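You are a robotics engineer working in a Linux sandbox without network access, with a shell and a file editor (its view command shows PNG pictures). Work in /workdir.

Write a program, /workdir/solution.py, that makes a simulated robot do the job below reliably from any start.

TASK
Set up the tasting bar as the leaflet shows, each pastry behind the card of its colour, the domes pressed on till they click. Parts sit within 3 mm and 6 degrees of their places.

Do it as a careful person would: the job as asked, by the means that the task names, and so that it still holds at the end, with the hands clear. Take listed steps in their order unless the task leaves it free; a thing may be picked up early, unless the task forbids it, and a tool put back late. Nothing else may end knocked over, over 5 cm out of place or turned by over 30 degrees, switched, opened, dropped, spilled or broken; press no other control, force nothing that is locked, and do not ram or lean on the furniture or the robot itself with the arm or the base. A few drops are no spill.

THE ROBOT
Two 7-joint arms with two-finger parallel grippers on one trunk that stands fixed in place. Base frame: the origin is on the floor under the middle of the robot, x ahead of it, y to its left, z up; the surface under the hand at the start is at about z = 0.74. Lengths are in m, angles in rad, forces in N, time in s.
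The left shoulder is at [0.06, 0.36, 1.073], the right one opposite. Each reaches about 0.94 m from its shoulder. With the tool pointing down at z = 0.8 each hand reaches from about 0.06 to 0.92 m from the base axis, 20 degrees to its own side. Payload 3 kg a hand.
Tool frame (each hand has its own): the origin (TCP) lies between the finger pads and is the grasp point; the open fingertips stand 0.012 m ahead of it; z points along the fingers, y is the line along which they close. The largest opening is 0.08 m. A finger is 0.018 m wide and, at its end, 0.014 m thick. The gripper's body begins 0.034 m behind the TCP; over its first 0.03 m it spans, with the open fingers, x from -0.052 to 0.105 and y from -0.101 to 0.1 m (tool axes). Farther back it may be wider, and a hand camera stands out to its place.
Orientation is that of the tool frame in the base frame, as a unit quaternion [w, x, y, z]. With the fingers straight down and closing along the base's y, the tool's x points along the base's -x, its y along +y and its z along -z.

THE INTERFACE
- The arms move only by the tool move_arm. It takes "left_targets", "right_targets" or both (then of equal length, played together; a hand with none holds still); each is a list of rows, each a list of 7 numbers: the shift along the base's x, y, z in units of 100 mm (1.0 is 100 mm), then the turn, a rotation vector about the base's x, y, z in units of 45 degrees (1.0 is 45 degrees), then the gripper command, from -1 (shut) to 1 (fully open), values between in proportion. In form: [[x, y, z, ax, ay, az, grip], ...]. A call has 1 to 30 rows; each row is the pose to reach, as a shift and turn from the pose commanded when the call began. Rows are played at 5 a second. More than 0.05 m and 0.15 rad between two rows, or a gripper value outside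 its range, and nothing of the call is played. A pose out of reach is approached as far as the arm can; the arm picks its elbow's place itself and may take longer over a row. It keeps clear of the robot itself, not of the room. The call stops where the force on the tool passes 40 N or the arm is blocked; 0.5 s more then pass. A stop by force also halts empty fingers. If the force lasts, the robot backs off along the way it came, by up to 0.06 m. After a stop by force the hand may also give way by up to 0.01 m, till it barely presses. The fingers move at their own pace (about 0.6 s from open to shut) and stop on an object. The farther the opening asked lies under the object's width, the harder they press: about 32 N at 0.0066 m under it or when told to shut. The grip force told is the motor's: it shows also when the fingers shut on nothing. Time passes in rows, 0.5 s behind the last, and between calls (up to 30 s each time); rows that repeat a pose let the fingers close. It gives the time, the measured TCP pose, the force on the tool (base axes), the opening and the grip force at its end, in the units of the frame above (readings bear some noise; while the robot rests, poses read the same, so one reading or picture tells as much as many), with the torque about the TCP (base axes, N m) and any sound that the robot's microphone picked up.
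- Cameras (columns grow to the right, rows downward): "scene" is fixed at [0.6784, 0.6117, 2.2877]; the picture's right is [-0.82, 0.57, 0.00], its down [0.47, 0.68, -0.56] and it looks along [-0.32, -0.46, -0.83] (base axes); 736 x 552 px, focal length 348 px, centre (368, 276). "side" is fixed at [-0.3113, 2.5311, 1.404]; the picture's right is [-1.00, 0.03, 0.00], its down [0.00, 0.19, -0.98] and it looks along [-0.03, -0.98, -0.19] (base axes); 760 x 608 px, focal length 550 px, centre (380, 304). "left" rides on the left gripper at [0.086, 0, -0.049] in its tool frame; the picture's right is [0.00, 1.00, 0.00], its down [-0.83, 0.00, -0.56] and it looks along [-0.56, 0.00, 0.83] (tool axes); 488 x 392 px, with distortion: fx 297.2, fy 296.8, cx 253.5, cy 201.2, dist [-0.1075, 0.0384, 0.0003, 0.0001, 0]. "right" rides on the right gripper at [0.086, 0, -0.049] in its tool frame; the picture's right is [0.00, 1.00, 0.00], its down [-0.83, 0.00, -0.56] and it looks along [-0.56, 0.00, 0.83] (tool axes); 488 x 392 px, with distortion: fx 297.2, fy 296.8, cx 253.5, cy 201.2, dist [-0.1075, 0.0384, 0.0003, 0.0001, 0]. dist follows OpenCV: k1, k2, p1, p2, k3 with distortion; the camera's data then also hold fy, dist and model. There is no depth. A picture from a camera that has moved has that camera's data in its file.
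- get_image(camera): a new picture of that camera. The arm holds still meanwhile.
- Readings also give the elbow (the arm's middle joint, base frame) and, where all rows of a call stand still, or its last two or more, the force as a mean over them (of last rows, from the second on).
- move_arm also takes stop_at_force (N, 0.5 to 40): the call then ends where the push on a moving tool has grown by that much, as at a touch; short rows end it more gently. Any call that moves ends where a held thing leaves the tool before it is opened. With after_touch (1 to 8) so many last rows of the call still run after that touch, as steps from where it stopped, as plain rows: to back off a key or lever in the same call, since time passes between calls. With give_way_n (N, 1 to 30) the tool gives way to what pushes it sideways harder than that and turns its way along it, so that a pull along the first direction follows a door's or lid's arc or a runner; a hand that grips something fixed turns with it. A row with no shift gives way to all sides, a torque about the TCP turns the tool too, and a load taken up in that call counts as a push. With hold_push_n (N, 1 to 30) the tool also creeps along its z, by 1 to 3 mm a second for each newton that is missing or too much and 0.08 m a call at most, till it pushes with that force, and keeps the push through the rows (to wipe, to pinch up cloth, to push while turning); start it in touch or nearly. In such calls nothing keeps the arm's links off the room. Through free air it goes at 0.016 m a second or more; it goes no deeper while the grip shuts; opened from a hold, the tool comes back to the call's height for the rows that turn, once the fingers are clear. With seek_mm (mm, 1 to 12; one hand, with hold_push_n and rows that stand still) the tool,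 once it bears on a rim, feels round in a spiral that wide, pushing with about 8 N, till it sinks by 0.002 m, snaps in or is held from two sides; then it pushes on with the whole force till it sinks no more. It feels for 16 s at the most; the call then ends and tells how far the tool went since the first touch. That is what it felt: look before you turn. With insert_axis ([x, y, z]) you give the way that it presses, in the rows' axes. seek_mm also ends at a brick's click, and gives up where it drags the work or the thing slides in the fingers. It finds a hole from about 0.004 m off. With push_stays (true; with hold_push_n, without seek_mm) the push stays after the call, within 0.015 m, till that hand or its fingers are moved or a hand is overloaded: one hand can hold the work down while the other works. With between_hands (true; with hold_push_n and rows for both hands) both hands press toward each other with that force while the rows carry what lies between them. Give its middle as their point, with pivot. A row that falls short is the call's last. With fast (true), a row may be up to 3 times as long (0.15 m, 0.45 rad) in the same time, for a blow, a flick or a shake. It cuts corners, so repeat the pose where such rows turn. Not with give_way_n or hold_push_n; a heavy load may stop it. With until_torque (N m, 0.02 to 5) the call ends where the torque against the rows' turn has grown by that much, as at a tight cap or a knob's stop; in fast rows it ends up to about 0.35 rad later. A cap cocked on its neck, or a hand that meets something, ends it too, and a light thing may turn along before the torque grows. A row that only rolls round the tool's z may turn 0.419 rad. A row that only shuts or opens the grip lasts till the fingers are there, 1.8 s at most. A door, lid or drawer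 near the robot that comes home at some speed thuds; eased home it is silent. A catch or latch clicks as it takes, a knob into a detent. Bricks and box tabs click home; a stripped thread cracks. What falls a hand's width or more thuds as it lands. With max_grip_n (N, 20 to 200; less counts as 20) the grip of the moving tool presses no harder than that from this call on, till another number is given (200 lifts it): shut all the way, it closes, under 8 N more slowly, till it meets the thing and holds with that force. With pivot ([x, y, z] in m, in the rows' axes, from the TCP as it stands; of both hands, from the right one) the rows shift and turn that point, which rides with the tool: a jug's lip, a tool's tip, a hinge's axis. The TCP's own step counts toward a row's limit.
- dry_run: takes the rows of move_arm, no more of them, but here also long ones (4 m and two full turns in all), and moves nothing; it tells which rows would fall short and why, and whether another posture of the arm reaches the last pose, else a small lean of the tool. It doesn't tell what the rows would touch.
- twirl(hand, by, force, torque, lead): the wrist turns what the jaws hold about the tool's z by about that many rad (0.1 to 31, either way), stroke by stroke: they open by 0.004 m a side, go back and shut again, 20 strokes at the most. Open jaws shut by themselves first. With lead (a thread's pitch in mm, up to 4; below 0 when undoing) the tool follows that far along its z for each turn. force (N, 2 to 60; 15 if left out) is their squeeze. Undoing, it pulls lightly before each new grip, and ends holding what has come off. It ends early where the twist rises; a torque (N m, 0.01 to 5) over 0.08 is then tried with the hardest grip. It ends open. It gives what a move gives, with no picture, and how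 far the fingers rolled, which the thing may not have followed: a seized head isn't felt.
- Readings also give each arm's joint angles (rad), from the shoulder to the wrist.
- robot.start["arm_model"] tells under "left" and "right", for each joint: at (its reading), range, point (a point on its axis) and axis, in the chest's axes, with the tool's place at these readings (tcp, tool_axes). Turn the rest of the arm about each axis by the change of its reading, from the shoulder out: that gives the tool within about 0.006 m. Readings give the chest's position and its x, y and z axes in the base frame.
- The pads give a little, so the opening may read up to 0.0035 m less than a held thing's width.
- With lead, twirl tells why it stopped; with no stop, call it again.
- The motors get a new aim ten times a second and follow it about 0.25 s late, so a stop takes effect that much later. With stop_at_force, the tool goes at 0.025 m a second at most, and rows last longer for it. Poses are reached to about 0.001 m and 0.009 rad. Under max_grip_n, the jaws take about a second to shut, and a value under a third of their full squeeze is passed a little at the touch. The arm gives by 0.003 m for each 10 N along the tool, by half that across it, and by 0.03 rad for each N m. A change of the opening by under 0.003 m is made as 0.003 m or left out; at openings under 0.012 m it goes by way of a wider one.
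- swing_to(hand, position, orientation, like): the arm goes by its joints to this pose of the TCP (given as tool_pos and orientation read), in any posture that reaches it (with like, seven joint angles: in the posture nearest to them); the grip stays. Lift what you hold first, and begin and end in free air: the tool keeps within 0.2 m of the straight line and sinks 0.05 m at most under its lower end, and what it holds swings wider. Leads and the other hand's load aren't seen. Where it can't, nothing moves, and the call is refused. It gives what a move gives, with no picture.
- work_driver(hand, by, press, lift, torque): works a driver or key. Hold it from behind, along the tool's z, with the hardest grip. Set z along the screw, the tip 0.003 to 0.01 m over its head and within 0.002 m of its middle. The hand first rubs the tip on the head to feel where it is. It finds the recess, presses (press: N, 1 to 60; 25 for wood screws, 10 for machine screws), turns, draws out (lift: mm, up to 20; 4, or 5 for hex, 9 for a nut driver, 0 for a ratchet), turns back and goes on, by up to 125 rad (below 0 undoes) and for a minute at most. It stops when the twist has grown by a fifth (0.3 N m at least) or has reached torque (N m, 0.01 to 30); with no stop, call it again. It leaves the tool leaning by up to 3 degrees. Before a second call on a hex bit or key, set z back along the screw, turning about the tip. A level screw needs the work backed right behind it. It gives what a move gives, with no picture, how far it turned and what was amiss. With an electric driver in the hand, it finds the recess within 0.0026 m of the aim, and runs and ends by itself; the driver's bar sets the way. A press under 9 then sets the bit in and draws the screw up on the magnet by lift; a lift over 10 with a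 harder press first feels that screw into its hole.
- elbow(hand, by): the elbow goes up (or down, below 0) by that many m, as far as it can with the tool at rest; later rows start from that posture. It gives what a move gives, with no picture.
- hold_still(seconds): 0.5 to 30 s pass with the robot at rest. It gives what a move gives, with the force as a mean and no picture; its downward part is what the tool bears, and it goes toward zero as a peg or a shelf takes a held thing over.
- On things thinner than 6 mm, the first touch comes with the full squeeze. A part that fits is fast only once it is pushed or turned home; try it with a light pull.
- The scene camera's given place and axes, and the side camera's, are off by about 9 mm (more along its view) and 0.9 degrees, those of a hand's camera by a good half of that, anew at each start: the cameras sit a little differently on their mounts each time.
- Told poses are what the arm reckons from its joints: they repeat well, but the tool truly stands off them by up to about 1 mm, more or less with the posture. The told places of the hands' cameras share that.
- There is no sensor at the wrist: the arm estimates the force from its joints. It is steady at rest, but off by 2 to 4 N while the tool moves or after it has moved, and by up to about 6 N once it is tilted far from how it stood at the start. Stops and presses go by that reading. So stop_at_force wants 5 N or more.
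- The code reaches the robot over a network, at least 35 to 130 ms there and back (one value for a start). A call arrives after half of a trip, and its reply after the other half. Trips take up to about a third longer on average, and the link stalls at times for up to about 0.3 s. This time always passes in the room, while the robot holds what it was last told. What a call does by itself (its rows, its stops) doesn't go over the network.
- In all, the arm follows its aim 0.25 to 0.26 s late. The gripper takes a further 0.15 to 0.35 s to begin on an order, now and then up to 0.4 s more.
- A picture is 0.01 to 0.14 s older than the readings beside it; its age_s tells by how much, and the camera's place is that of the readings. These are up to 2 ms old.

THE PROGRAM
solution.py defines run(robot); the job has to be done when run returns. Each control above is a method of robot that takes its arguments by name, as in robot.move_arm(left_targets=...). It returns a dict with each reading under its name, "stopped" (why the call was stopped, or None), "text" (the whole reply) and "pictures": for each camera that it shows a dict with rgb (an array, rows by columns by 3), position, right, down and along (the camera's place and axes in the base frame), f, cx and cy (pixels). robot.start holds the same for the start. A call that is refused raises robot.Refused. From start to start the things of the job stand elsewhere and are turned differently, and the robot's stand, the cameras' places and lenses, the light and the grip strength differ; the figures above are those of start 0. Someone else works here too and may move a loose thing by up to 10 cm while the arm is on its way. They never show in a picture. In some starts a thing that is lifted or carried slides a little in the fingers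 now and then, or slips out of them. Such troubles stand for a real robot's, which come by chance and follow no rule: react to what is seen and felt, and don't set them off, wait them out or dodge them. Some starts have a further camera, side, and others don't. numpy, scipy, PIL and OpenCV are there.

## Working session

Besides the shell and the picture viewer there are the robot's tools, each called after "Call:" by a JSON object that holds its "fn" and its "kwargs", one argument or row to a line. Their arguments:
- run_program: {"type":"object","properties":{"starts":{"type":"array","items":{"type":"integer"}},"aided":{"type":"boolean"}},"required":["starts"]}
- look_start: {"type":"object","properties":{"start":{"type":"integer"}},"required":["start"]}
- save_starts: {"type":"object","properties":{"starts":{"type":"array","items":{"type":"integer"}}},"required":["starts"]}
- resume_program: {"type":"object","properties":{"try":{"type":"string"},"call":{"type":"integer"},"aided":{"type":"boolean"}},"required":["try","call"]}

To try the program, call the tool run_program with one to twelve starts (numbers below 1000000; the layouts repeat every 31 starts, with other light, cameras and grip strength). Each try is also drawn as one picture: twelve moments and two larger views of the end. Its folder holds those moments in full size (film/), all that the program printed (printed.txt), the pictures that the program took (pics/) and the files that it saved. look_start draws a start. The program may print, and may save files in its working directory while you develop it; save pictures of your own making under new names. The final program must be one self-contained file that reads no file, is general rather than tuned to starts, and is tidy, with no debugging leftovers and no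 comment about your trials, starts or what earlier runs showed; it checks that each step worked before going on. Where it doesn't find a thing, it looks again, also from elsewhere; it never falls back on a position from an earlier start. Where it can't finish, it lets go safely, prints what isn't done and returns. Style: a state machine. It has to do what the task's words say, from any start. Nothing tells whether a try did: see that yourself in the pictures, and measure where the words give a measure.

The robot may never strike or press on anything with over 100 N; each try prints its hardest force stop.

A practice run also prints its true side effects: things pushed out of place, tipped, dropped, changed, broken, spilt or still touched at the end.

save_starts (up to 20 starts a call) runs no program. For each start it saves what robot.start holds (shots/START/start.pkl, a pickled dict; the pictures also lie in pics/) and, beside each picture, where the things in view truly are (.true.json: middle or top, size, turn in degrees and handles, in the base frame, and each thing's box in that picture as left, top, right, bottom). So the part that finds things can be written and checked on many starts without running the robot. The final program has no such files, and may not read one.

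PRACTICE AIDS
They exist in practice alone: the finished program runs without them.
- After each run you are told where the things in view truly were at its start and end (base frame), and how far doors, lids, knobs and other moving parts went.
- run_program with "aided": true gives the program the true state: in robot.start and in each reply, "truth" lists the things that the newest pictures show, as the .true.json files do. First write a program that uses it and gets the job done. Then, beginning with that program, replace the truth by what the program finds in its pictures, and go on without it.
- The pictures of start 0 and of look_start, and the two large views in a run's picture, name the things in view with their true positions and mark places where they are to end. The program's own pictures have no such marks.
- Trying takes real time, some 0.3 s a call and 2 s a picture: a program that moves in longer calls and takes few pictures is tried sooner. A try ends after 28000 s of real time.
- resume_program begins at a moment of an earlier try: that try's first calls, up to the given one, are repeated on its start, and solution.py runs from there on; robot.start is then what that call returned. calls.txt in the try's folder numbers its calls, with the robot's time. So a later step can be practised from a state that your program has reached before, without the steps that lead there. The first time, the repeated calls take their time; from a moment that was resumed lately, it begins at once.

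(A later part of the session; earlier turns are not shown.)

```bash
cd /workdir && cat dev/src/15_edges.py dev/src/20_board.py dev/src/22_leaflet.py
```

```text
# ---------------------------------------------------------------- fitting outlines to pictures
# An outline is an array with a row per edge point: place, outward normal, tangent, and the mix of
# (red, green, blue) that rises outward across the edge.

LIGHTER = np.array([1, 1, 1]) / 3


def edge_line(a, b, normal, count, mix):
    a, b = np.array(a, float), np.array(b, float)
    places = a + (b - a) * np.linspace(0, 1, count)[:, None]
    return np.hstack([places, np.tile(np.r_[normal, unit(b - a), mix], (count, 1))])


def edge_ring(centre, radius, count, mix):
    angle = np.arange(count) * 2 * math.pi / count
    out = np.c_[np.cos(angle), np.sin(angle), 0 * angle]
    return np.hstack([np.array(centre) + radius * out, out, np.cross(UP, out), np.tile(mix, (count, 1))])


def revolved(profile, count=32):
    """The corner points of a round body, from (radius, height) pairs."""
    return np.vstack([edge_ring((0, 0, z), radius, count, LIGHTER)[:, :3] for radius, z in profile])


def silhouette(points, eye, count, mix):
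    """The outline of the convex body with these corner points, as seen from the eye."""
    look = unit(points.mean(axis=0) - eye)
    right = unit(np.cross(look, (0.3, 0.1, 1.0)))
    flat = (points - eye) @ np.c_[right, np.cross(look, right)] / ((points - eye) @ look)[:, None]
    order = cv2.convexHull((flat * 1000).astype(np.float32), returnPoints=False).ravel()
    order = np.r_[order, order[0]]
    run = np.r_[0, np.cumsum(np.linalg.norm(np.diff(flat[order], axis=0), axis=1))]
    at = np.interp((np.arange(count) + 0.5) / count * run[-1], run, np.arange(len(run)))
    a, b = points[order[at.astype(int)]], points[order[at.astype(int) + 1]]
    places = a + (b - a) * (at % 1)[:, None]
    normals = unit(np.cross(b - a, places - eye))
    normals *= np.sign(np.sum(normals * (places - points.mean(axis=0)), axis=1))[:, None]
    return np.hstack([places, normals, unit(np.cross(places - eye, normals)), np.tile(mix, (count, 1))])


def facing(outline, eye):
    """How far each edge's normal points toward the eye, from -1 to 1."""
    return np.sum(unit(eye - outline[:, :3]) * outline[:, 3:6], axis=1)


class Match:
    """The edges of a picture that lie within `reach` pixels of an outline."""

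    def __init__(self, view, outline, frame, reach, colour=None):
        pixels = view.project(frame(outline[:, :3]))
        along = unit(view.project(frame(outline[:, :3] + outline[:, 6:9] * 1e-4)) - pixels)
        across = np.c_[-along[:, 1], along[:, 0]]
        outward = view.project(frame(outline[:, :3] + outline[:, 3:6] * 1e-4)) - pixels
        across *= np.where(np.sum(outward * across, axis=1) < 0, -1, 1)[:, None]
        offsets = np.arange(-reach - 1, reach + 1.01, 0.5)
        scan = pixels[:, None] + offsets[:, None] * across[:, None]
        image = view.colour if colour is None else colour
        profile = sum(sample(image, scan + k * along[:, None]) for k in (-1, 0, 1)) / 3
        level = np.sum(profile * outline[:, None, 9:], axis=2) / (0.15 + profile.mean(axis=(1, 2)))[:, None]
        slope = level[:, 2:] - level[:, :-2]
        peak, row = 1 + np.argmax(slope[:, 1:-1], axis=1), np.arange(len(outline))
        before, top, after = slope[row, peak - 1], slope[row, peak], slope[row, peak + 1]
        fine = np.clip(0.5 * (before - after) / np.minimum(before - 2 * top + after, -1e-9), -1, 1)
        found = pixels + (offsets[peak + 1] + 0.5 * fine)[:, None] * across
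        visible = view.sees if colour is None else view.inside
        seen = visible(pixels) & visible(found)
        good = seen & (top > 0.03) & (top >= before) & (top >= after)
        self.view, self.seen = view, int(seen.sum())
        self.points, self.found, self.across = outline[good, :3], found[good], across[good]

    def misses(self, frame):
        return np.sum((self.view.project(frame(self.points)) - self.found) * self.across, axis=1)


def solve(misses, start, slack, reach):
    """Robust least squares over the unknowns that have some slack; the slack also ties them to zero."""
    free, scale = np.flatnonzero(slack), max(0.6, reach / 4)

    def filled(x):
        full = np.zeros(len(slack))
        full[free] = x * slack[free]
        return full

    def residuals(x):
        e = misses(filled(x))
        return np.r_[np.sign(e) * scale * np.sqrt(np.log1p((e / scale) ** 2)), x]

    return filled(least_squares(residuals, start[free] / slack[free], ftol=1e-4, x_scale=1.0, max_nfev=25).x)


Fit = namedtuple('Fit', 'frame share count')


def fit_body(views, shape, frame, slack, reaches=(8, 4, 2), about=None, start=np.zeros(6)):
    """Fits a body's outline to the views; the slack is given in the axes `about` (by default its own).

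    Returns its frame, the share of its visible outline that fits, and the count of these edge points.
    """
    about = about or frame
    held, change, slack = about.inverse() @ frame, np.array(start, float), np.array(slack, float)
    for reach in reaches:
        frame = about.moved(change) @ held
        matches = [Match(view, shape(frame.local(view.place)), frame, reach) for view in views]

        def misses(trial):
            trial_frame = about.moved(trial) @ held
            return np.concatenate([match.misses(trial_frame) for match in matches])

        change = solve(misses, change, slack, reach)
    count = int(np.sum(np.abs(misses(change)) < 1.2))
    return Fit(about.moved(change) @ held, count / max(1, sum(match.seen for match in matches)), count)


# ---------------------------------------------------------------- spotting things by their colour
# A patch is a rounded rectangle at some height that a colour test fills, with a rim round it that it leaves empty.

Patch = namedtuple('Patch', 'test height half radius rim')


def level_map(views, test, grid, z):
    """On the level z: 1 where the views pass the test, -1 where they fail it, 0 where none sees the place."""
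    points = np.dstack([*grid, np.full(grid[0].shape, z)])
    total, weights = np.zeros(grid[0].shape), np.zeros(grid[0].shape)
    for view in views:
        distance2 = np.sum((points - view.place) ** 2, axis=2)
        near = distance2 < 0.7 ** 2
        pixels = view.project(points[near])
        weight = view.sees(pixels) / distance2[near] ** 2
        total[near] += weight * (2 * sample(test(view).astype(np.float32), pixels) - 1)
        weights[near] += weight
    return (total / np.maximum(weights, 1e-9)).astype(np.float32)


def spot(views, patches, level, window, step, yaw_step, least, most):
    """Scores and coarse frames of up to `most` bodies that stand on the level, best first; window is (centre, half width)."""
    spans = [WORK_X, WORK_Y] if window is None else [(c - window[1], c + window[1]) for c in window[0][:2]]
    grid = np.meshgrid(*[np.arange(*span, step) for span in spans], indexing='ij')
    maps = [level_map(views, patch.test, grid, level + patch.height) for patch in patches]
    yaws = np.arange(0, math.pi, yaw_step) if yaw_step else [0.0]
    best, best_yaw = np.full(grid[0].shape, -1.0), np.zeros(grid[0].shape)
    for yaw in yaws:
        scores = []
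        for patch, evidence in zip(patches, maps):
            n = int((math.hypot(*patch.half) + patch.radius + patch.rim) / step) + 1
            gx, gy = np.meshgrid(*[np.arange(-n, n + 1) * step] * 2, indexing='ij')
            c, s = math.cos(yaw), math.sin(yaw)
            beyond = np.hypot(np.maximum(np.abs(c * gx + s * gy) - patch.half[0], 0),
                              np.maximum(np.abs(c * gy - s * gx) - patch.half[1], 0)) - patch.radius
            core, rim = beyond <= 0, (beyond > 0) & (beyond < patch.rim)
            kernel = (core / core.sum() - rim / rim.sum()) / 2
            scores.append(cv2.filter2D(evidence, -1, kernel, borderType=cv2.BORDER_CONSTANT))
        score = (np.min(scores, axis=0) * 3 + np.mean(scores, axis=0)) / 4
        best_yaw[score > best] = yaw
        best = np.maximum(best, score)
    found = []
    spacing = max(0.03, max(patch.half[0] for patch in patches))
    while len(found) < most and best.max() > least:
        at = np.unravel_index(np.argmax(best), best.shape)
        found.append((best[at], upright((grid[0][at], grid[1][at], level), best_yaw[at])))
        best[np.hypot(grid[0] - grid[0][at], grid[1] - grid[1][at]) < spacing] = -1
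    return found


# ---------------------------------------------------------------- the board and the cameras' calibration

OFF_BOARD = np.array([-1.0, 0.0, 1.0])
PAD_FRONT, PAD_THICK, PAD_TIP, PAD_ROOT = 0.009, 0.009, 0.0088, -0.0062


def board_rim(eye):
    """The top edges of the board that stand against the table."""
    (x, y), z = BOARD_HALF, BOARD_TOP
    rim = np.vstack([edge_line((-x + 0.005, s * y, z), (x - 0.005, s * y, z), (0, s, 0), 50, OFF_BOARD) for s in (1, -1)]
                    + [edge_line((s * x, -y + 0.005, z), (s * x, y - 0.005, z), (s, 0, 0), 30, OFF_BOARD) for s in (1, -1)])
    return rim[facing(rim, eye) < -0.01]


def board_band(eye):
    """The edges of the patterned band on the board's front."""
    x, y, low, high = 0.1957, -BOARD_HALF[1], 0.0078, 0.0241
    band = np.vstack([edge_line((-x, y, z), (x, y, z), (0, 0, s), 50, -OFF_BOARD) for s, z in ((1, high), (-1, low))]
                     + [edge_line((s * x, y, low + 0.002), (s * x, y, high - 0.002), (s, 0, 0), 6, -OFF_BOARD) for s in (1, -1)])
    return band[unit(eye - band[:, :3])[:, 1] < -0.25]


def board_outline(eye):
    z = BOARD_TOP - 0.0008
    cuts = [edge_ring((POT_WELL_X, WELL_Y, z), 0.0178, 24, LIGHTER)]
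    cuts += [edge_ring((x, HOLE_Y, z), 0.005, 12, LIGHTER) for x in HOLE_X]
    for x in WELL_X:
        cuts.append(edge_ring((x, WELL_Y, z), 0.027, 24, LIGHTER))
        for s in (1, -1):
            y = SLOT_Y + s * 0.002
            cuts.append(edge_line((x - 0.022, y, z), (x + 0.022, y, z), (0, s, 0), 8, LIGHTER))
            cuts.append(edge_line((x + s * 0.0255, SLOT_Y - 0.0005, z), (x + s * 0.0255, SLOT_Y + 0.0005, z),
                                  (s, 0, 0), 3, LIGHTER))
    cuts = np.vstack(cuts)
    return np.vstack([board_rim(eye), board_band(eye), cuts[np.abs(facing(cuts, eye)) < unit(eye - cuts[:, :3])[:, 2]]])


def pad_outline(opening):
    """The edges of the two black finger pads, in the tool frame."""
    lines = []
    for s in (1, -1):
        inner, outer = s * opening / 2, s * (opening / 2 + PAD_THICK)
        lines += [
            edge_line((PAD_FRONT, outer, PAD_ROOT + 0.002), (PAD_FRONT, outer, PAD_TIP - 0.002), (0, s, 0), 12, LIGHTER),
            edge_line((PAD_FRONT, inner + s * 0.001, PAD_TIP), (PAD_FRONT, outer - s * 0.002, PAD_TIP), (0, 0, 1), 10, LIGHTER),
            edge_line((-PAD_FRONT, inner + s * 0.001, PAD_ROOT), (-PAD_FRONT, inner + s * 0.005, PAD_ROOT), (0, 0, -1), 8, LIGHTER),
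            edge_line((-PAD_FRONT, inner, PAD_ROOT + 0.001), (-PAD_FRONT, inner, PAD_ROOT + 0.004), (0, -s, 0), 6, LIGHTER)]
    return np.vstack(lines)


def find_pads(views):
    """The shift of the camera that puts the pads where a coarse search finds them in the views' mean."""
    view = views[0]
    light = cv2.GaussianBlur(np.log(np.mean([v.colour.mean(axis=2) for v in views], axis=0)), (0, 0), 1.5)
    outline = pad_outline(view.opening)
    step = np.arange(-0.018, 0.0181, 0.0015)
    shifts = corners(step, step, 1.5 * step)
    view.correct(np.zeros(6))
    sides = [view.tool(outline[:, :3] + s * 0.0018 * outline[:, 3:6]) for s in (1, -1)]
    outer, inner = [sample(light, view.project(p - (shifts @ view.told.axes.T)[:, None])) for p in sides]
    return shifts[np.argmax(np.clip(outer - inner, -0.5, 0.8).mean(axis=1))]


def is_board(view):
    return (view.red > 0.16) & (view.yellow > 0.03) & (view.red + view.yellow > 0.3)


def spot_board(views):
    """A coarse frame of the board, its front told from its back by the dark slots; None if it isn't seen."""
    found = spot(views, [Patch(is_board, BOARD_TOP, BOARD_HALF, 0, 0.02)], TABLE_Z, None, 0.004, 2 * DEG, 0.3, 1)
    if not found:
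        return None
    board = fit_body(views, board_rim, found[0][1], (0.02, 0.02, 0, 0, 0, 0.1), (10, 5)).frame
    slots = corners(np.add.outer(WELL_X, np.linspace(-0.02, 0.02, 9)).ravel(), [SLOT_Y], [BOARD_TOP])
    across = np.linspace(-0.008, 0.008, 17)[:, None, None] * np.array([0, 1, 0])

    def slot_depth(trial):
        depth = 0.0
        for view in views:
            pixels = view.project(trial(slots + across))
            light = sample(view.light, pixels)
            depth += np.sum((np.median(light, axis=0) - light.min(axis=0))[view.sees(pixels).all(axis=0)])
        return depth

    return max((upright(board.origin, board.yaw + half_turn) for half_turn in (0, math.pi)), key=slot_depth)


def calibrate(views, coarse):
    """Corrects one camera's seat from its finger pads and the board. Returns the fit of the board."""
    camera, first = views[0].camera, views[0]
    mean = np.mean([view.colour for view in views], axis=0)
    unknowns = np.r_[camera.correction, np.zeros(6)]
    slack = np.array([0.02, 0.02, 0.02, 0.03, 0.03, 0.03, 0.05, 0.05, 0.02, 0, 0, 0.1])
    for reach in (10, 5, 3, 2):
        board, shape = coarse.moved(unknowns[6:]), board_rim if reach > 3 else board_outline
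        pads = Match(first, pad_outline(first.opening), first.tool, max(3, reach * 0.6), mean)
        matches = [Match(view, shape(board.local(view.place)), board, reach) for view in views]

        def misses(trial):
            for view in views:
                view.correct(trial[:6])
            trial_board = coarse.moved(trial[6:])
            return np.concatenate([match.misses(trial_board) for match in matches] + [pads.misses(first.tool)] * 3)

        unknowns = solve(misses, unknowns, slack, reach)
        count = int(np.sum(np.abs(misses(unknowns)) < 1.0))
        camera.correction = unknowns[:6]
        for view in views:
            view.update()
    return Fit(coarse.moved(unknowns[6:]), count / (sum(match.seen for match in matches) + 3 * pads.seen), count)


# ---------------------------------------------------------------- the leaflet on its stand

LEAFLET_HALF, LEAFLET_LENGTH, LEAFLET_LEAN = 0.21, 0.303, 30 * DEG
OFF_WHITE = np.array([0.3, -0.3, -1.0])


def is_paper(view):
    return (view.red < -0.035) & (view.red > -0.17) & (view.yellow < -0.02) & (view.yellow > -0.2) & (view.light > -0.25)


def on_leaflet(across, up):
    """Points of the sheet in its own frame: x to the right as it is read, y to the back."""
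    return corners(across, up, [0]) @ turn((math.pi / 2 - LEAFLET_LEAN, 0, 0)).T + 0.004 * UP


def leaflet_outline(eye):
    a, b, c, d = on_leaflet((-LEAFLET_HALF, LEAFLET_HALF), (0, 0.2))
    return np.vstack([edge_line(a, c, unit(a - b), 60, OFF_WHITE), edge_line(a, b, (-1, 0, 0), 30, OFF_WHITE),
                      edge_line(c, d, (1, 0, 0), 30, OFF_WHITE)])


def find_leaflet(views):
    """The frame of the middle of the leaflet's lower edge, or None if no leaflet faces the robot."""
    across, up = np.linspace(-0.2, 0.2, 9), np.linspace(0.006, 0.12, 4)
    inner = on_leaflet(across, up)
    outer = np.vstack([on_leaflet(across, [-0.012]), on_leaflet((-0.222, 0.222), up)])
    xs, ys = np.arange(0.7, 1.2, 0.008), np.arange(-0.8, 0.8, 0.008)
    grid = np.meshgrid(xs, ys, indexing='ij')
    maps = {z: level_map(views, is_paper, grid, TABLE_Z + z) for z in np.unique(np.r_[inner[:, 2], outer[:, 2]])}

    def evidence(points, yaw):
        return np.mean([np.roll(maps[z], (-round(x / 0.008), -round(y / 0.008)), (0, 1))
                        for (x, y), z in zip((points @ turn(yaw * UP).T)[:, :2], points[:, 2])], axis=0)

    yaws = np.arange(-114, -65, 3) * DEG
    scores = np.array([evidence(inner, yaw) - evidence(outer, yaw) for yaw in yaws])
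    k, i, j = np.unravel_index(np.argmax(scores), scores.shape)
    if scores[k, i, j] < 0.5:
        return None
    coarse = upright((xs[i], ys[j], TABLE_Z), yaws[k])
    return fit_body(views, leaflet_outline, coarse, (0.02, 0.02, 0, 0, 0, 0.1), (12, 6, 3)).frame
```

```bash
cd /workdir && cat dev/src/25_looks.py dev/src/30_scene.py
```

```text
# ---------------------------------------------------------------- the loose parts
# Tints are (log red/green, log green/blue, log lightness) against the table top.

PASTRY_TINTS = {'green': (-0.35, 0.35, -0.29), 'yellow': (0.05, 0.51, 0.0),
                'purple': (0.18, -0.58, -0.24), 'brown': (0.18, 0.07, -0.68)}
GLAZE_TINT = (0.22, 0.34, -0.27)
OFF_TEAL = np.array([1.0, -0.6, -0.4])
OFF_CARD = {'green': (1, -0.8, 0), 'yellow': (-0.3, -0.3, 1), 'purple': (0, 1, -0.8), 'brown': LIGHTER}
FLAVOUR_TESTS = {
    'green': lambda view: (view.red < -0.17) & (view.yellow > 0.15),
    'yellow': lambda view: (view.yellow > 0.42) & (np.abs(view.red - 0.04) < 0.12),
    'purple': lambda view: (view.yellow < -0.22) & (view.red > 0.0),
    'brown': lambda view: (view.red > 0.08) & (np.abs(view.yellow - 0.06) < 0.1) & (view.light < -0.45)}


def tint_colour(tint):
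    log = np.array([tint[0], 0.0, -tint[1]])
    return np.exp(log - log.mean() + tint[2])


def is_white(view):
    return (view.red < -0.035) & (view.yellow < -0.03) & (view.red > -0.2) & (view.light > -0.6)


def is_teal(view):
    return (view.red < -0.25) & (view.yellow < 0.08)


def is_black(view):
    return (view.light < -1.0) & (view.red < 0.1)


def is_brass(view):
    return (view.yellow > 0.25) & (view.red > -0.08) & (view.red < 0.15) & (view.light < -0.15)


def is_glaze(view):
    return (view.red > 0.13) & (view.yellow > 0.2) & (view.yellow < 0.5)


def is_dark_spot(view):
    return (view.light < cv2.blur(view.light, (31, 31)) - 0.15) & (view.red > 0.0) & (np.abs(view.yellow - 0.12) < 0.18)


def is_wood(view):
    return (view.red > -0.05) & (view.yellow > -0.06) & (view.light > -1.0)


# A grip: the opening to come with, the height of the fingertips over the part's underside, the tool's yaw to the
# part, the grasp point's shift along the tool's x, and a cost.
Grip = namedtuple('Grip', 'opening tips yaw shift cost', defaults=(0.0, 0.0, 0.0))


class Part:
    """A loose part of the bar. Its frame stands in the middle of its underside."""
    name = ''
    half, radius, height = (0.0, 0.0), 0.0, 0.0
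    stands_at = 0.0         # its underside over the table where it is laid out
    seated_at = 0.0         # its underside over the table in its place on the board
    sunk = 0.0              # how deep it sits in that place
    drop = 0.0              # how far over that place it has to be let go
    yaw_step = 0.0          # of the search; 0 for round parts
    grips = ()
    width = 0.0             # between the fingers
    squeeze_to, grip_force = 0.0, 200.0
    flip_cost = 0.0         # of setting it down with its back to the front

    def __init__(self, flavour=None):
        self.flavour = flavour
        self.frame = None   # None while it isn't known where it is
        self.seat = None    # its place on the board, once it is there

    def __str__(self):
        return f'{self.flavour} {self.name}' if self.flavour else self.name

    def solids(self, frame):
        return [Solid(frame, self.half, self.radius, 0.0, self.height)]

    def patches(self):
        raise NotImplementedError

    def outline(self, eye):
        raise NotImplementedError

    def held_outline(self, eye):
        return self.outline(eye)

    def sunk_outline(self, eye):
        """What shows of the outline where the part sits in a well, a slot or a holder."""
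        outline = self.outline(eye)
        return outline[outline[:, 2] > self.sunk]


class Cup(Part):
    name, radius, height, seated_at, sunk = 'cup', 0.026, 0.02, 0.022, 0.008
    grips, width, grip_force = [Grip(0.068, 0.011)], 0.051, 20.0
    BODY = revolved([(0.0238, 0), (0.0258, 0.003), (0.0258, 0.02)])

    def patches(self):
        return [Patch(is_white, 0.02, (0, 0), 0.026, 0.01)]

    def outline(self, eye):
        if unit(eye)[2] > 0.93:
            return np.vstack([edge_ring((0, 0, 0.0197), 0.026, 48, OFF_WHITE), edge_ring((0, 0, 0.0197), 0.0233, 48, -OFF_WHITE)])
        return silhouette(self.BODY, eye, 80, OFF_WHITE)


class Pastry(Part):
    name, radius, height, stands_at, seated_at, sunk = 'pastry', 0.0195, 0.0244, 0.004, 0.027, 0.015
    grips, drop = [Grip(0.056, 0.011), Grip(0.046, 0.011, cost=1.0)], 0.006
    width, squeeze_to, grip_force = 0.034, 0.034, 20.0
    BODY = revolved([(0.0165, 0), (0.0191, 0.0042), (0.0191, 0.0202), (0.0143, 0.0244)])

    def patches(self):
        dough = FLAVOUR_TESTS[self.flavour]
        return [Patch(is_glaze, 0.024, (0, 0), 0.008, 0.008),
                Patch(lambda view: dough(view) | is_glaze(view), 0.022, (0, 0), 0.019, 0.008),
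                Patch(lambda view: ~dough(view), 0.024, (0, 0), 0.009, 0.008)]

    def outline(self, eye, squeeze=1.0):
        dough = tint_colour(PASTRY_TINTS[self.flavour])
        glaze = edge_ring((0, 0, self.height), 0.009, 50, unit(dough - tint_colour(GLAZE_TINT)))
        glaze[:, 1] *= squeeze
        return np.vstack([glaze, silhouette(self.BODY * [1, squeeze, 1], eye, 50, unit(dough.mean() - dough))])

    def held_outline(self, eye):
        return self.outline(eye, 0.87)


class Dome(Part):
    name, radius, height, seated_at, sunk = 'dome', 0.0295, 0.04, 0.038, 0.005
    grips, width = [Grip(0.04, 0.029)], 0.0145
    KNOB = revolved([(0.0074, 0.03), (0.0074, 0.039), (0.0065, 0.04)])

    def solids(self, frame):
        return [Solid(frame, self.half, self.radius, 0.0, 0.025), Solid(frame, self.half, 0.0075, 0.025, self.height)]

    def patches(self):
        return [Patch(is_teal, 0.035, (0, 0), 0.008, 0.008)]

    def outline(self, eye):
        knob = silhouette(self.KNOB, eye, 60, OFF_TEAL)
        return knob[(knob[:, 2] > 0.0301) | (knob[:, 3:5] @ unit(eye[:2]) < 0.3 * np.linalg.norm(knob[:, 3:5], axis=1))]


class Card(Part):
    name, half, height, stands_at, seated_at, sunk = 'card', (0.025, 0.0015), 0.036, 0.01, 0.018, 0.012
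    yaw_step, grip_force, flip_cost = 10 * DEG, 20.0, 20.0
    grips, width = [Grip(0.064, 0.019, yaw=90 * DEG)], 0.05
    SHEET = corners((-0.025, 0.025), (-0.0015, 0.0015), (0, 0.036))

    def patches(self):
        test = is_dark_spot if self.flavour == 'brown' else FLAVOUR_TESTS[self.flavour]
        return [Patch(test, 0.032, (0.023, 0), 0.003, 0.012)]

    def outline(self, eye):
        return silhouette(self.SHEET, eye, 100, np.array(OFF_CARD[self.flavour]))


class Pot(Part):
    name, radius, height, seated_at, sunk = 'toothpick pot', 0.017, 0.066, 0.016, 0.014
    grips, width = [Grip(0.056, 0.031)], 0.033
    BODY = revolved([(0.0153, 0), (0.0168, 0.002), (0.0168, 0.046)])

    def patches(self):
        return [Patch(is_brass, z, (0, 0), 0.016, 0.01) for z in (0.018, 0.034)]

    def outline(self, eye):
        return silhouette(self.BODY, eye, 80, np.array([0.0, -1.0, 1.0]))


class Rod(Part):
    name, radius, height, stands_at, seated_at, sunk = 'rod', 0.008, 0.131, 0.008, 0.014, 0.016
    grips, width = [Grip(0.04, 0.1)], 0.015
    SHAFT = revolved([(0.0077, 0.017), (0.0077, 0.1185)])

    def solids(self, frame):
        return [Solid(frame, self.half, 0.004, 0.0, self.height), Solid(frame, self.half, self.radius, 0.017, 0.119)]

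    def patches(self):
        return [Patch(is_black, z, (0, 0), 0.007, 0.008) for z in (0.03, 0.065, 0.1)]

    def outline(self, eye):
        return silhouette(self.SHAFT, eye, 120, LIGHTER)


class Sign(Part):
    name, half, height, seated_at, sunk, yaw_step = 'sign', (0.12, 0.009), 0.045, 0.133, 0.012, 4 * DEG
    width = 0.018
    grips = [Grip(opening, tips, shift=shift, cost=cost + 20 * shift) for shift in (0.046, 0.055, 0.064, 0.073)
             for opening, tips, cost in ((0.04, 0.025, 0.0), (0.028, 0.029, 2.0))]
    BLOCK = corners((-0.12, 0.12), (-0.009, 0.009), (0, 0.045))

    def patches(self):
        return [Patch(is_teal, 0.04, (0.12, 0.009), 0, 0.015)]

    def outline(self, eye):
        return silhouette(self.BLOCK, eye, 240, OFF_TEAL)

    def sunk_outline(self, eye):
        return self.outline(eye)


class Seat:
    """A place on the board, and the places that have to be filled before it."""

    def __init__(self, kind, x, y, flavour=None, needs=()):
        self.kind, self.flavour, self.needs = kind, flavour, needs
        self.frame = upright((x, y, kind.seated_at))

    def takes(self, part):
        return isinstance(part, self.kind) and part.flavour == self.flavour


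def list_seats():
    """The places in the order of the leaflet's steps."""
    cups = [Seat(Cup, x, WELL_Y) for x in WELL_X]
    pastries = [Seat(Pastry, x, WELL_Y, flavour, [cup]) for x, flavour, cup in zip(WELL_X, FLAVOURS, cups)]
    domes = [Seat(Dome, x, WELL_Y, needs=[pastry]) for x, pastry in zip(WELL_X, pastries)]
    cards = [Seat(Card, x, SLOT_Y, flavour) for x, flavour in zip(WELL_X, FLAVOURS)]
    rods = [Seat(Rod, x, HOLE_Y) for x in HOLE_X]
    return cups + pastries + domes + cards + [Seat(Pot, POT_WELL_X, WELL_Y)] + rods + [Seat(Sign, 0.0, HOLE_Y, needs=rods)]


# ---------------------------------------------------------------- where everything is

Holder = namedtuple('Holder', 'kind margin half_width height')
HOLDERS = (Holder(Pastry, 0.045, 0.036, 0.009), Holder(Card, 0.045, 0.016, 0.023), Holder(Rod, 0.022, 0.018, 0.025))


class Scene:
    """What is known about the things on the table."""

    def __init__(self):
        self.board = self.leaflet = None
        self.holders = {}
        self.parts = ([Sign(), Pot()] + [Cup() for _ in WELL_X] + [Pastry(flavour) for flavour in FLAVOURS]
                      + [Dome() for _ in WELL_X] + [Rod() for _ in HOLE_X] + [Card(flavour) for flavour in FLAVOURS])

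    def move_board(self, frame):
        self.board = frame
        for part in self.parts:
            if part.seat:
                part.frame = frame @ part.seat.frame

    def furniture(self):
        """The board, the leaflet with its stand, and the tray, rack and stand that the parts are laid out in."""
        solids = list(self.holders.values())
        if self.board:
            solids.append(Solid(self.board, BOARD_HALF, 0.0, 0.0, BOARD_TOP))
        if self.leaflet:
            sheet = self.leaflet.moved((0, 0, 0.004, -LEAFLET_LEAN, 0, 0)).moved((0, 0.05, 0, 0, 0, 0))
            solids.append(Solid(sheet, (LEAFLET_HALF, 0.05), 0.002, 0.0, LEAFLET_LENGTH))
        return solids

    def solids(self, but=None):
        return self.furniture() + [solid for part in self.parts if part.frame and part is not but
                                   for solid in part.solids(part.frame)]

    def note_holders(self):
        """Infers each holder from the parts that stand in it."""
        for holder in HOLDERS:
            places = [part.frame.origin for part in self.parts if isinstance(part, holder.kind) and part.frame
                      and not part.seat and abs(part.frame.origin[2] - TABLE_Z - part.stands_at) < 0.002]
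            old = self.holders.get(holder)
            if len(places) > 1 and (old is None or old.distance(np.array(places)).max() > 0):
                a, b = max(itertools.combinations(places, 2), key=lambda pair: apart(*pair))
                frame = upright((*(a + b)[:2] / 2, TABLE_Z), math.atan2(b[1] - a[1], b[0] - a[0]))
                self.holders[holder] = Solid(frame, (apart(a, b) / 2 + holder.margin, holder.half_width), 0.0, 0.0, holder.height)

    def clear_of(self, view, part, frame):
        """The view without what is hidden by other parts that stand between the camera and this frame."""
        distance = np.linalg.norm(frame((0, 0, part.height)) - view.place)
        return view.without([solid for other in self.parts if other is not part and other.frame and not isinstance(other, Dome)
                             and np.linalg.norm(other.frame((0, 0, other.height)) - view.place) < distance - 0.01
                             for solid in other.solids(other.frame)])

    def measure(self, part, views, frame, reaches=(8, 4, 2)):
        """Fits a standing part near this frame to the nearest views that show it."""
        top = frame((0, 0, 0.6 * part.height))
        near = sorted((view for view in views if view.inside(view.project(top))), key=lambda view: np.linalg.norm(view.place - top))
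        near = [self.clear_of(view, part, frame) for view in near[:4]]
        if not near:
            return Fit(frame, 0.0, 0)
        shape = part.sunk_outline if frame.origin[2] > TABLE_Z + 0.006 else part.outline
        return fit_body(near, shape, frame, (0.01, 0.01, 0, 0, 0, part.yaw_step), reaches)

    def is_free(self, part, frame):
        """Whether this place lies clear of the other known parts, the board and the leaflet."""
        middle = frame((0, 0, part.height / 2))
        others = [solid for other in self.parts if other is not part and other.frame for solid in other.solids(other.frame)]
        if self.board and frame.origin[2] < TABLE_Z + 0.012:
            others.append(Solid(self.board, BOARD_HALF, 0.0, 0.0, 1.0))
        if self.leaflet:
            others.append(Solid(self.leaflet.moved((0, 0.2, 0, 0, 0, 0)), (LEAFLET_HALF, 0.2), 0.0, 0.0, 1.0))
        return all(solid.distance(middle) > 0.6 * part.radius + 0.002 for solid in others)

    def candidates(self, part, views, level, window=None):
        """Where such parts may stand on this level: (merit, frame), best first."""
        found = []
        for score, frame in spot(views, part.patches(), level, window, 0.002, part.yaw_step, 0.15, 8):
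            if self.is_free(part, frame):
                fit = self.measure(part, views, frame)
                if fit.count > 12:
                    found.append((fit.share * math.sqrt(score) * (1.0 if window else on_table(views, frame)), facing_robot(fit.frame)))
        return sorted(found, key=lambda entry: -entry[0])

    def find_near(self, part, views, frame, reach):
        """The frame of the part if it stands within reach of this frame and on its level, else None."""
        found = self.candidates(part, views, frame.origin[2], (frame.origin, reach + part.radius + max(part.half) + 0.02))
        found = [(merit / (1 + apart(at.origin, frame.origin) / 0.05), at) for merit, at in found if merit > LEAST_MERIT]
        return max(found, key=lambda entry: entry[0])[1] if found else None

    def find_missing(self, views):
        """Looks for every part whose place isn't known, where such parts are laid out."""
        for _, group in itertools.groupby([part for part in self.parts if not part.frame], key=str):
            group = list(group)
            found = self.candidates(group[0], views, TABLE_Z + group[0].stands_at)
            for part, (merit, frame) in zip(group, found):
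                if merit > LEAST_MERIT:
                    part.frame = frame
        self.note_holders()


LEAST_MERIT = 0.3


def facing_robot(frame):
    """The frame, or the one turned half round, so that its front (-y) looks toward the robot."""
    return frame if frame.axes[0, 1] >= 0 else frame.moved((0, 0, 0, 0, 0, math.pi))


def on_table(views, frame):
    """From 0 to 1: how surely this place is seen from several sides with wood, not the floor, round it."""
    ring = frame(edge_ring((0, 0, 0), 0.06, 24, LIGHTER)[:, :3])
    votes = [sample(is_wood(view).astype(np.float32), pixels)[view.sees(pixels)]
             for view in views for pixels in [view.project(ring)]]
    sides = sum(len(vote) > 12 for vote in votes)
    return min(1.0, np.concatenate(votes).mean() / 0.65) * (1.0 if sides > 1 else 0.8) if sides else 0.0
```

```bash
cd /workdir && cat dev/src/35_reach.py dev/src/40_plan.py dev/src/50_job.py
```

```text
# ---------------------------------------------------------------- reach and clearance

FINGERTIP, FINGER_HALF = 0.0124, 0.009
UPPER_ARM, FOREARM, FOREARM_KINK = 0.3266, 0.3928, 12 * DEG
WRIST_BACK, WRIST_ASIDE, WRIST_RADIUS = 0.2104, 0.088, 0.06


def balls(x, y, z, radius):
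    """Balls (x, y, z, radius) that fill the shell of a box."""
    lines = [np.linspace(low + radius, high - radius, max(1, math.ceil((high - low - 2 * radius) / (1.7 * radius)) + 1))
             if high - low > 2 * radius else np.array([(low + high) / 2]) for low, high in (x, y, z)]
    centres = corners(*lines)
    shell = np.any((centres == centres.min(axis=0)) | (centres == centres.max(axis=0)), axis=1)
    return np.c_[centres[shell], np.full(shell.sum(), radius)]


HAND = np.vstack([
    balls((-0.024, 0.024), (-0.106, 0.106), (-0.056, -0.031), 0.0125),
    balls((-0.034, 0.034), (-0.106, 0.106), (-0.12, -0.052), 0.034),
    balls((-0.058, -0.028), (-0.019, 0.019), (-0.088, -0.039), 0.012),
    balls((0.069, 0.112), (-0.02, 0.02), (-0.088, -0.043), 0.011),
    balls((0.03, 0.09), (-0.02, 0.02), (-0.11, -0.07), 0.02),
    balls((-0.075, 0.075), (-0.075, 0.075), (-0.15, -0.1), 0.025),
    balls((-0.048, 0.048), (-0.048, 0.048), (-0.3, -0.12), 0.048)])


def fingers(opening):
    inner = opening / 2
    finger = np.vstack([balls((-FINGER_HALF, FINGER_HALF), (inner, inner + 0.014), (-0.006, FINGERTIP), 0.0035),
                        balls((-0.01, 0.01), (inner + 0.004, inner + 0.02), (-0.02, -0.004), 0.008),
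                        balls((-0.011, 0.011), (inner + 0.006, inner + 0.028), (-0.04, -0.016), 0.011)])
    return np.vstack([finger, finger * [1, -1, 1, 1]])


def load_balls(part, held):
    """Balls round a part that sits at the frame `held` in the tool."""
    x, y = np.add(part.half, part.radius)
    shell = balls((-x, x), (-y, y), (0, part.height), 0.008)
    shell = shell[np.hypot(shell[:, 0], shell[:, 1]) < max(x, y) + (0.0 if part.radius else 1.0)]
    return np.c_[held(shell[:, :3]), shell[:, 3]]


def wrists(arm, poses):
    back = -tool_axes(poses)[:, :, 2]
    on_axis = poses[:, :3] + WRIST_BACK * back
    inward = arm.shoulder - on_axis
    return on_axis + WRIST_ASIDE * unit(inward - back * np.sum(inward * back, axis=1)[:, None])


def ease(arm, poses):
    """How far each pose stays from the arm's limits: 1 or more is easy, 0 or less can't be held."""
    line = wrists(arm, poses) - arm.shoulder
    length, azimuth = np.linalg.norm(line, axis=1), np.arctan2(line[:, 1], line[:, 0])
    at_wrist = np.arccos(np.clip((FOREARM ** 2 + length ** 2 - UPPER_ARM ** 2) / (2 * FOREARM * length), -1, 1))
    forearm_slope = -np.arcsin(line[:, 2] / length) + at_wrist + FOREARM_KINK
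    along = tool_axes(poses)[:, :, 2]
    tool_slope = np.arctan2(-along[:, 2], along[:, 0] * np.cos(azimuth) + along[:, 1] * np.sin(azimuth))
    roll = arm.side * (poses[:, 3] - azimuth)
    return np.min([(0.7165 - length) / 0.02, (length - 0.25) / 0.05, (tool_slope - forearm_slope - 5 * DEG) / (15 * DEG),
                   (roll - arm.yaw_range[0] - 8 * DEG) / (15 * DEG), (arm.yaw_range[1] - 8 * DEG - roll) / (15 * DEG)], axis=0)


def clearance(poses, body, solids, arm=None):
    """The gap, up to 25 mm, between the balls of a body at each pose and the solids or the table.

    With an arm, its wrist and the near end of its forearm count too.
    """
    centres = poses[:, None, :3] + np.einsum('nij,kj->nki', tool_axes(poses), body[:, :3])
    radii = body[:, 3]
    if arm:
        wrist = wrists(arm, poses)[:, None]
        centres = np.hstack([centres, wrist + unit(arm.shoulder - wrist) * np.array([0.0, 0.07, 0.14])[:, None]])
        radii = np.r_[radii, [WRIST_RADIUS] * 3]
    radii = np.broadcast_to(radii, centres.shape[:2])
    bottoms = centres[..., 2] - radii
    gaps = np.minimum(bottoms - TABLE_Z, 0.025)
    span = (centres - radii[..., None]).min(axis=(0, 1)), (centres + radii[..., None]).max(axis=(0, 1))
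    for solid in solids:
        low, high = solid.bounds[0] - 0.025, solid.bounds[1] + 0.025
        if np.any(low > span[1]) or np.any(high < span[0]):
            continue
        near = ((bottoms < high[2]) & (centres[..., 0] + radii > low[0]) & (centres[..., 0] - radii < high[0])
                & (centres[..., 1] + radii > low[1]) & (centres[..., 1] - radii < high[1]))
        gaps[near] = np.minimum(gaps[near], solid.distance(centres[near]) - radii[near])
    return gaps.min(axis=1)


def find_route(arm, start, goal, solids, body):
    """Waypoints from start to goal: up, across at the lowest height that is clear, and down. None if there are none."""
    def pulled_in(pose, pitch_share):
        inward = unit((arm.shoulder - pose[:3]) * [1, 1, 0])
        distance = apart(pose, arm.shoulder)
        return np.r_[pose[:3] + (distance - np.clip(distance, 0.5, 0.66)) * inward, pose[3], pose[4:] * pitch_share]

    def is_clear(waypoints, margin):
        poses = np.array(spaced(waypoints, 0.015, 0.12))
        return ease(arm, poses).min() > least_ease and clearance(poses, body, solids, arm).min() > margin

    ends = np.array([start, goal])
    least_ease = min(0.0, ease(arm, ends).min() - 0.1)
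    start_gap, goal_gap = np.minimum(clearance(ends, body, solids, arm) - 0.003, 0.002)
    for lift in (0.0, 0.015, 0.03, 0.05, 0.07, 0.09, 0.12, 0.15, 0.19, 0.24):
        height = goal[2] + lift
        a, b = raised(start, max(0.0, height - start[2])), raised(goal, lift)
        if not (is_clear([start, a], start_gap) and is_clear([b, goal], goal_gap)):
            break
        for way in ([a, b], [a, raised(b, a[2] - b[2]), b], [a, pulled_in(a, 1), pulled_in(b, 1), b],
                    [a, pulled_in(a, 0), pulled_in(b, 0), b]):
            if is_clear(way, 0.014):
                return way + [goal]
    return None


# ---------------------------------------------------------------- choosing a hand and a grip

PITCHES = np.array([0, 10, -10, 20, -20, 28, 35, 42, 48]) * DEG
LOOK_HEIGHT = 0.06

Hold = namedtuple('Hold', 'cost grip frame')        # frame: the part in the tool's axes
Stance = namedtuple('Stance', 'cost pose flipped')
Plan = namedtuple('Plan', 'cost arm part seat hold pick place')


def holds(part):
    """The ways to hold the part: each of its grips with each pitch of the tool, the cheapest first."""
    found = []
    for grip, pitch in itertools.product(part.grips, PITCHES):
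        height = grip.tips + FINGERTIP * math.cos(pitch) + FINGER_HALF * abs(math.sin(pitch))
        tool = tool_frame(pose_at(turn(grip.yaw * UP) @ (-grip.shift, 0, height), grip.yaw, pitch))
        found.append(Hold(grip.cost + abs(pitch) / (10 * DEG), grip, tool.inverse()))
    return sorted(found, key=lambda hold: hold.cost)


def stances(arm, part, held, frame, opening, solids):
    """The tool poses that have the held part at this frame, in any turn that looks alike, with a cost for tight ones."""
    spins = np.arange(0, 360, 180 if part.yaw_step else 10) * DEG
    axes = frame.axes @ Rotation.from_rotvec(np.outer(spins, UP)).as_matrix() @ held.axes.T
    poses = np.c_[frame.origin - axes @ held.origin, Rotation.from_matrix(axes @ TOOL_DOWN).as_euler('ZYX')]
    poses = np.vstack([poses + [0, 0, 0, turns * 2 * math.pi, 0, 0] for turns in (-1, 0, 1)])
    eases = np.minimum(ease(arm, poses), ease(arm, raised(poses, LOOK_HEIGHT)))
    poses, flipped, eases = poses[eases > 0], np.tile(spins > 0, 3)[eases > 0], eases[eases > 0]
    if not len(poses):
        return []
    hand_gap = np.min([clearance(raised(poses, z), HAND, solids, arm) for z in (0.0, LOOK_HEIGHT)], axis=0)
    hand_gap = np.minimum(hand_gap, clearance(poses, HAND, part.solids(frame)) + 0.006)
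    finger_gap = np.min([clearance(raised(poses, z), fingers(opening), solids) for z in (0.0, 0.015, 0.03)], axis=0)
    costs = (6 * np.clip(1 - hand_gap / 0.02, 0, 1) ** 2 + 6 * np.clip(1 - finger_gap / 0.008, 0, 1) ** 2
             + 3 * np.clip(1 - eases, 0, 1) ** 2)
    usable = (hand_gap > 0.001) & (finger_gap > 0.001)
    return [Stance(*entry) for entry in zip(costs[usable], poses[usable], flipped[usable])]


def release_opening(part):
    return part.width + (0.012 if part.drop else 0.009)


def release_frame(scene, part, seat):
    return scene.board @ seat.frame @ Frame(part.drop * UP)


def travel_cost(a, b):
    return 2 * apart(a, b) + 0.5 * abs(a[3] - b[3])


def make_plans(scene, arms, jobs):
    """Yields ways to do one of the jobs, each a part of one kind and its seat; the cheapest first."""
    plans = []
    solids = {part: scene.solids(but=part) for part, _ in jobs}
    for hold in holds(jobs[0][0]):
        plans.sort(key=lambda plan: plan.cost)
        while plans and plans[0].cost < hold.cost + 1.5:
            yield plans.pop(0)
        for arm in arms:
            now, picks, places = arm.pose, {}, {}
            for part, seat in jobs:
                if part not in picks:
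                    picks[part] = stances(arm, part, hold.frame, part.frame, hold.grip.opening, solids[part])
                if picks[part] and seat not in places:
                    places[seat] = stances(arm, part, hold.frame, release_frame(scene, part, seat),
                                           release_opening(part), solids[part])
                pairs = [Plan(hold.cost + pick.cost + place.cost + part.flip_cost * (pick.flipped != place.flipped)
                              + travel_cost(now, pick.pose) + travel_cost(pick.pose, place.pose),
                              arm, part, seat, hold, pick.pose, place.pose)
                         for pick in picks[part] for place in places[seat]]
                plans += sorted(pairs, key=lambda plan: plan.cost)[:3]
    yield from sorted(plans, key=lambda plan: plan.cost)


def hand_body(opening, part=None, held=None):
    return np.vstack([HAND, fingers(opening)] + ([load_balls(part, held)] if held else []))


def has_routes(scene, plan):
    """Whether the hand finds a clear way to the part, and with it to its seat."""
    arm, part = plan.arm, plan.part
    return bool(find_route(arm, arm.pose, raised(plan.pick, LOOK_HEIGHT), scene.solids(), hand_body(plan.hold.grip.opening))
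                and find_route(arm, raised(plan.pick, 0.03), raised(plan.place, LOOK_HEIGHT), scene.solids(but=part),
                               hand_body(part.width, part, plan.hold.frame)))


# ---------------------------------------------------------------- the job

# Survey poses of the left hand (x, y, z, yaw, pitch in degrees); the right hand takes their mirror images.
SURVEY = ((0.42, 0.48, 1.12, 0, 15), (0.68, 0.42, 1.12, 0, 5), (0.66, 0.07, 1.12, 10, 5),
          (0.45, 0.08, 1.12, 0, 15), (0.63, 0.08, 1.03, -110, 10), (0.60, 0.0, 1.0, 45, 10))
MOST_TRIES, MOST_SURVEYS = 5, 8
MOST_PRESS = 30.0


class State(Enum):
    SURVEY = auto()
    CHOOSE = auto()
    APPROACH = auto()
    GRASP = auto()
    CARRY = auto()
    AIM = auto()
    INSERT = auto()
    PRESS = auto()
    RELEASE = auto()
    CHECK = auto()
    FINISH = auto()
    DONE = auto()


class Job:
    """The state machine: each state is the method of its name and returns the next state."""

    def __init__(self, robot):
        self.link = Link(robot)
        self.arms = [Arm(self.link, 'left'), Arm(self.link, 'right')]
        self.scene, self.seats = Scene(), list_seats()
        self.tries = dict.fromkeys(self.scene.parts, 0)
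        self.given_up, self.surveys, self.fresh = set(), 0, False
        self.plan = self.held = self.goal = None
        self.misses = 0

    def run(self):
        state = State.SURVEY
        while state is not State.DONE:
            state = getattr(self, state.name.lower())()

    # ---- helpers

    def is_filled(self, seat):
        return any(part.seat is seat for part in self.scene.parts)

    def travel(self, arm, goal):
        """Takes the hand, with what it holds, to the goal by a clear way. Returns whether it got there."""
        part = self.plan.part if self.held and arm is self.plan.arm else None
        body = hand_body(arm.opening, part, part and self.held)
        route = find_route(arm, arm.pose, goal, self.scene.solids(but=part), body)
        if not route or not arm.can_follow(route):
            return False
        return not arm.move(*route) and np.linalg.norm(arm.pose[:3] - goal[:3]) < 0.005

    def park(self, arm):
        if np.linalg.norm(arm.pose[:3] - arm.park[:3]) > 0.02:
            self.travel(arm, arm.park)

    def is_holding(self):
        arm, part = self.plan.arm, self.plan.part
        return abs(arm.opening - part.width) < 0.003 and arm.read('grasp_force') > 1.0

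    def failed(self, what):
        """Counts a failed try on the present part."""
        self.tries[self.plan.part] += 1
        self.fresh = False
        print(f'{self.plan.part}: {what}')

    def lost(self, what):
        """Lets go, backs off and has the part looked for."""
        arm, part = self.plan.arm, self.plan.part
        self.failed(what)
        self.held = part.frame = None
        arm.set_opening(release_opening(part))
        arm.move(raised(arm.pose, LOOK_HEIGHT), speed=0.1)
        return State.SURVEY

    # ---- states

    def survey(self):
        """Looks over the whole table with both hands and finds the board, the leaflet and the loose parts."""
        scene = self.scene
        self.surveys += 1
        self.fresh = True
        views = {}
        for arm in self.arms:
            for other in self.arms:
                self.park(other)
            arm.set_opening(FULL_OPENING)
            poses = [pose_at((x, y * arm.side, z), yaw * arm.side * DEG, pitch * DEG) for x, y, z, yaw, pitch in SURVEY]
            views[arm] = [arm.look() for pose in poses if self.travel(arm, pose)]
        all_views = sum(views.values(), [])
        if scene.board is None:
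            for own in views.values():
                own[0].camera.correction[:3] = find_pads(own)
                for view in own:
                    view.update()
            coarse = spot_board(all_views)
            fits = [calibrate(own, coarse) for own in views.values()]
            scene.board = upright(np.mean([fit.frame.origin for fit in fits], axis=0) * [1, 1, 0] + TABLE_Z * UP, fits[0].frame.yaw)
            scene.leaflet = find_leaflet(all_views)
        for part in scene.parts:
            if not part.seat:
                part.frame = None
        scene.find_missing(all_views)
        return State.CHOOSE

    def choose(self):
        """Picks the next part of the first unfinished step, with a hand and a grip for it."""
        scene = self.scene
        waiting = [seat for seat in self.seats if not self.is_filled(seat) and seat not in self.given_up
                   and all(map(self.is_filled, seat.needs))]
        if not waiting:
            return State.FINISH
        step = [seat for seat in waiting if seat.kind is waiting[0].kind]
        jobs = [(part, seat) for seat in step for part in scene.parts
                if seat.takes(part) and part.frame and not part.seat and self.tries[part] < MOST_TRIES]
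        plans = itertools.islice(make_plans(scene, self.arms, jobs), 40) if jobs else ()
        self.plan = next((plan for plan in plans if has_routes(scene, plan)), None)
        if self.plan:
            return State.APPROACH
        if not self.fresh and self.surveys < MOST_SURVEYS:
            return State.SURVEY
        self.given_up.update(step)
        return State.CHOOSE

    def approach(self):
        """Goes over the part and looks where it is now."""
        arm, part, pick = self.plan.arm, self.plan.part, self.plan.pick
        for other in self.arms:
            if other is not arm:
                self.park(other)
        if arm.asked_opening != self.plan.hold.grip.opening:
            arm.set_opening(self.plan.hold.grip.opening)
        if not self.travel(arm, raised(pick, LOOK_HEIGHT)):
            self.failed('the hand did not get over it')
            return State.CHOOSE
        planned = part.frame
        part.frame = self.scene.find_near(part, [arm.look()], planned, 0.11)
        if part.frame is None:
            self.failed('not where it was')
            return State.SURVEY
        if apart(part.frame.origin, planned.origin) > 0.008:
            self.failed('it has been moved')
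            return State.CHOOSE
        turned = wrap(part.frame.yaw - planned.yaw, math.pi) if part.yaw_step else 0.0
        self.goal = tool_pose(upright(part.frame.origin, planned.yaw + turned) @ planned.inverse() @ tool_frame(pick), pick[3])
        return State.GRASP

    def grasp(self):
        """Goes down, closes the fingers and lifts the part clear of where it stood."""
        arm, part = self.plan.arm, self.plan.part
        arm.move(raised(self.goal, LOOK_HEIGHT - 0.005))
        if arm.lower(self.goal, 5.0) > 0.002:
            self.failed('the hand met something on its way down')
            arm.move(raised(self.goal, LOOK_HEIGHT), speed=0.1)
            return State.CHOOSE
        arm.set_opening(part.squeeze_to, max_grip_n=part.grip_force)
        if not self.is_holding():
            return self.lost('missed by the fingers')
        self.held = arm.tool.inverse() @ part.frame
        self.held.origin[1] = 0.0
        arm.look()
        arm.move(raised(arm.pose, 0.03), speed=0.05)
        self.misses = 0
        return State.CARRY if self.is_holding() else self.lost('slipped out')

    def carry(self):
        """Takes the part over its seat."""
        arm, part = self.plan.arm, self.plan.part
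        options = stances(arm, part, self.held, release_frame(self.scene, part, self.plan.seat),
                          release_opening(part), self.scene.solids(but=part))
        options.sort(key=lambda stance: stance.cost + part.flip_cost * stance.flipped + travel_cost(arm.pose, stance.pose))
        for pose in [stance.pose for stance in options[:5]] + [self.plan.place]:
            arrived = self.travel(arm, raised(pose, LOOK_HEIGHT))
            if not self.is_holding():
                return self.lost('slipped out')
            if arrived:
                return State.AIM
        return self.lost('no way to its place')

    def aim(self):
        """Measures the board and brings the part just over its seat."""
        arm, part, scene = self.plan.arm, self.plan.part, self.scene
        over = part.sunk - part.drop + 0.005
        for _ in range(2):
            now = arm.tool @ self.held
            view = arm.look().without(part.solids(now) + [solid for other in scene.parts if other.frame and other is not part
                                                          for solid in other.solids(other.frame)])
            fit = fit_body([view], board_outline, scene.board, (0.004, 0.004, 0, 0, 0, 0.01), about=scene.board @ self.plan.seat.frame)
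            scene.move_board(fit.frame)
            seat = release_frame(scene, part, self.plan.seat)
            yaw = now.yaw + (wrap(seat.yaw - now.yaw, math.pi) if part.yaw_step else 0.0)
            self.goal = tool_pose(upright(seat.origin, yaw) @ self.held.inverse(), arm.yaw)
            height = arm.pose[2] - self.goal[2]
            if height > over + 0.003:
                arm.move(raised(self.goal, height - 0.003))
                arm.lower(raised(self.goal, over), 6.0)
            if not self.is_holding():
                return self.lost('slipped out')
        return State.INSERT

    def insert(self):
        """Lowers the part into its seat; where it lands on the rim, tries again a little to one side."""
        arm, part = self.plan.arm, self.plan.part
        over = part.sunk - part.drop + 0.004
        angle, radius = 2.4 * self.misses, 0.0009 * math.sqrt(self.misses)
        goal = self.goal + [radius * math.cos(angle), radius * math.sin(angle), 0, 0, 0, 0]
        arm.move(raised(goal, over))
        left = arm.lower(goal, 5.0 if part.drop else 6.0, 0.002)
        if not self.is_holding():
            return self.lost('slipped out')
        if isinstance(part, Dome):
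            if left < part.sunk + 0.0015:
                return State.PRESS
        elif left < part.sunk - part.drop - 0.004:
            return State.RELEASE
        self.misses += 1
        arm.move(raised(arm.pose, 0.004))
        return State.INSERT if self.misses < 14 else self.lost('does not go in')

    def press(self):
        """Presses the dome down until it clicks."""
        arm = self.plan.arm
        self.link.sounds.clear()
        for _ in range(12):
            if self.link.sounds or arm.push > MOST_PRESS:
                break
            arm.nudge(-0.0015 * UP)
        clicked = bool(self.link.sounds)
        arm.nudge(0.0003 * max(0.0, arm.push - 2) * UP)
        if clicked:
            return State.RELEASE
        self.misses += 3
        arm.move(raised(arm.pose, 0.006))
        return State.INSERT if self.misses < 14 else self.lost('does not click')

    def release(self):
        arm, part = self.plan.arm, self.plan.part
        arm.set_opening(release_opening(part))
        self.held = None
        arm.move(raised(arm.pose, LOOK_HEIGHT), speed=0.1)
        return State.CHECK

    def check(self):
        arm, part = self.plan.arm, self.plan.part
        arm.look()
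        part.seat = self.plan.seat
        self.scene.move_board(self.scene.board)
        self.fresh = False
        return State.CHOOSE

    def finish(self):
        for arm in self.arms:
            self.park(arm)
        for seat in self.seats:
            if not self.is_filled(seat):
                print('Not done:', seat.flavour or '', seat.kind.name)
        return State.DONE


def run(robot):
    Job(robot).run()
```

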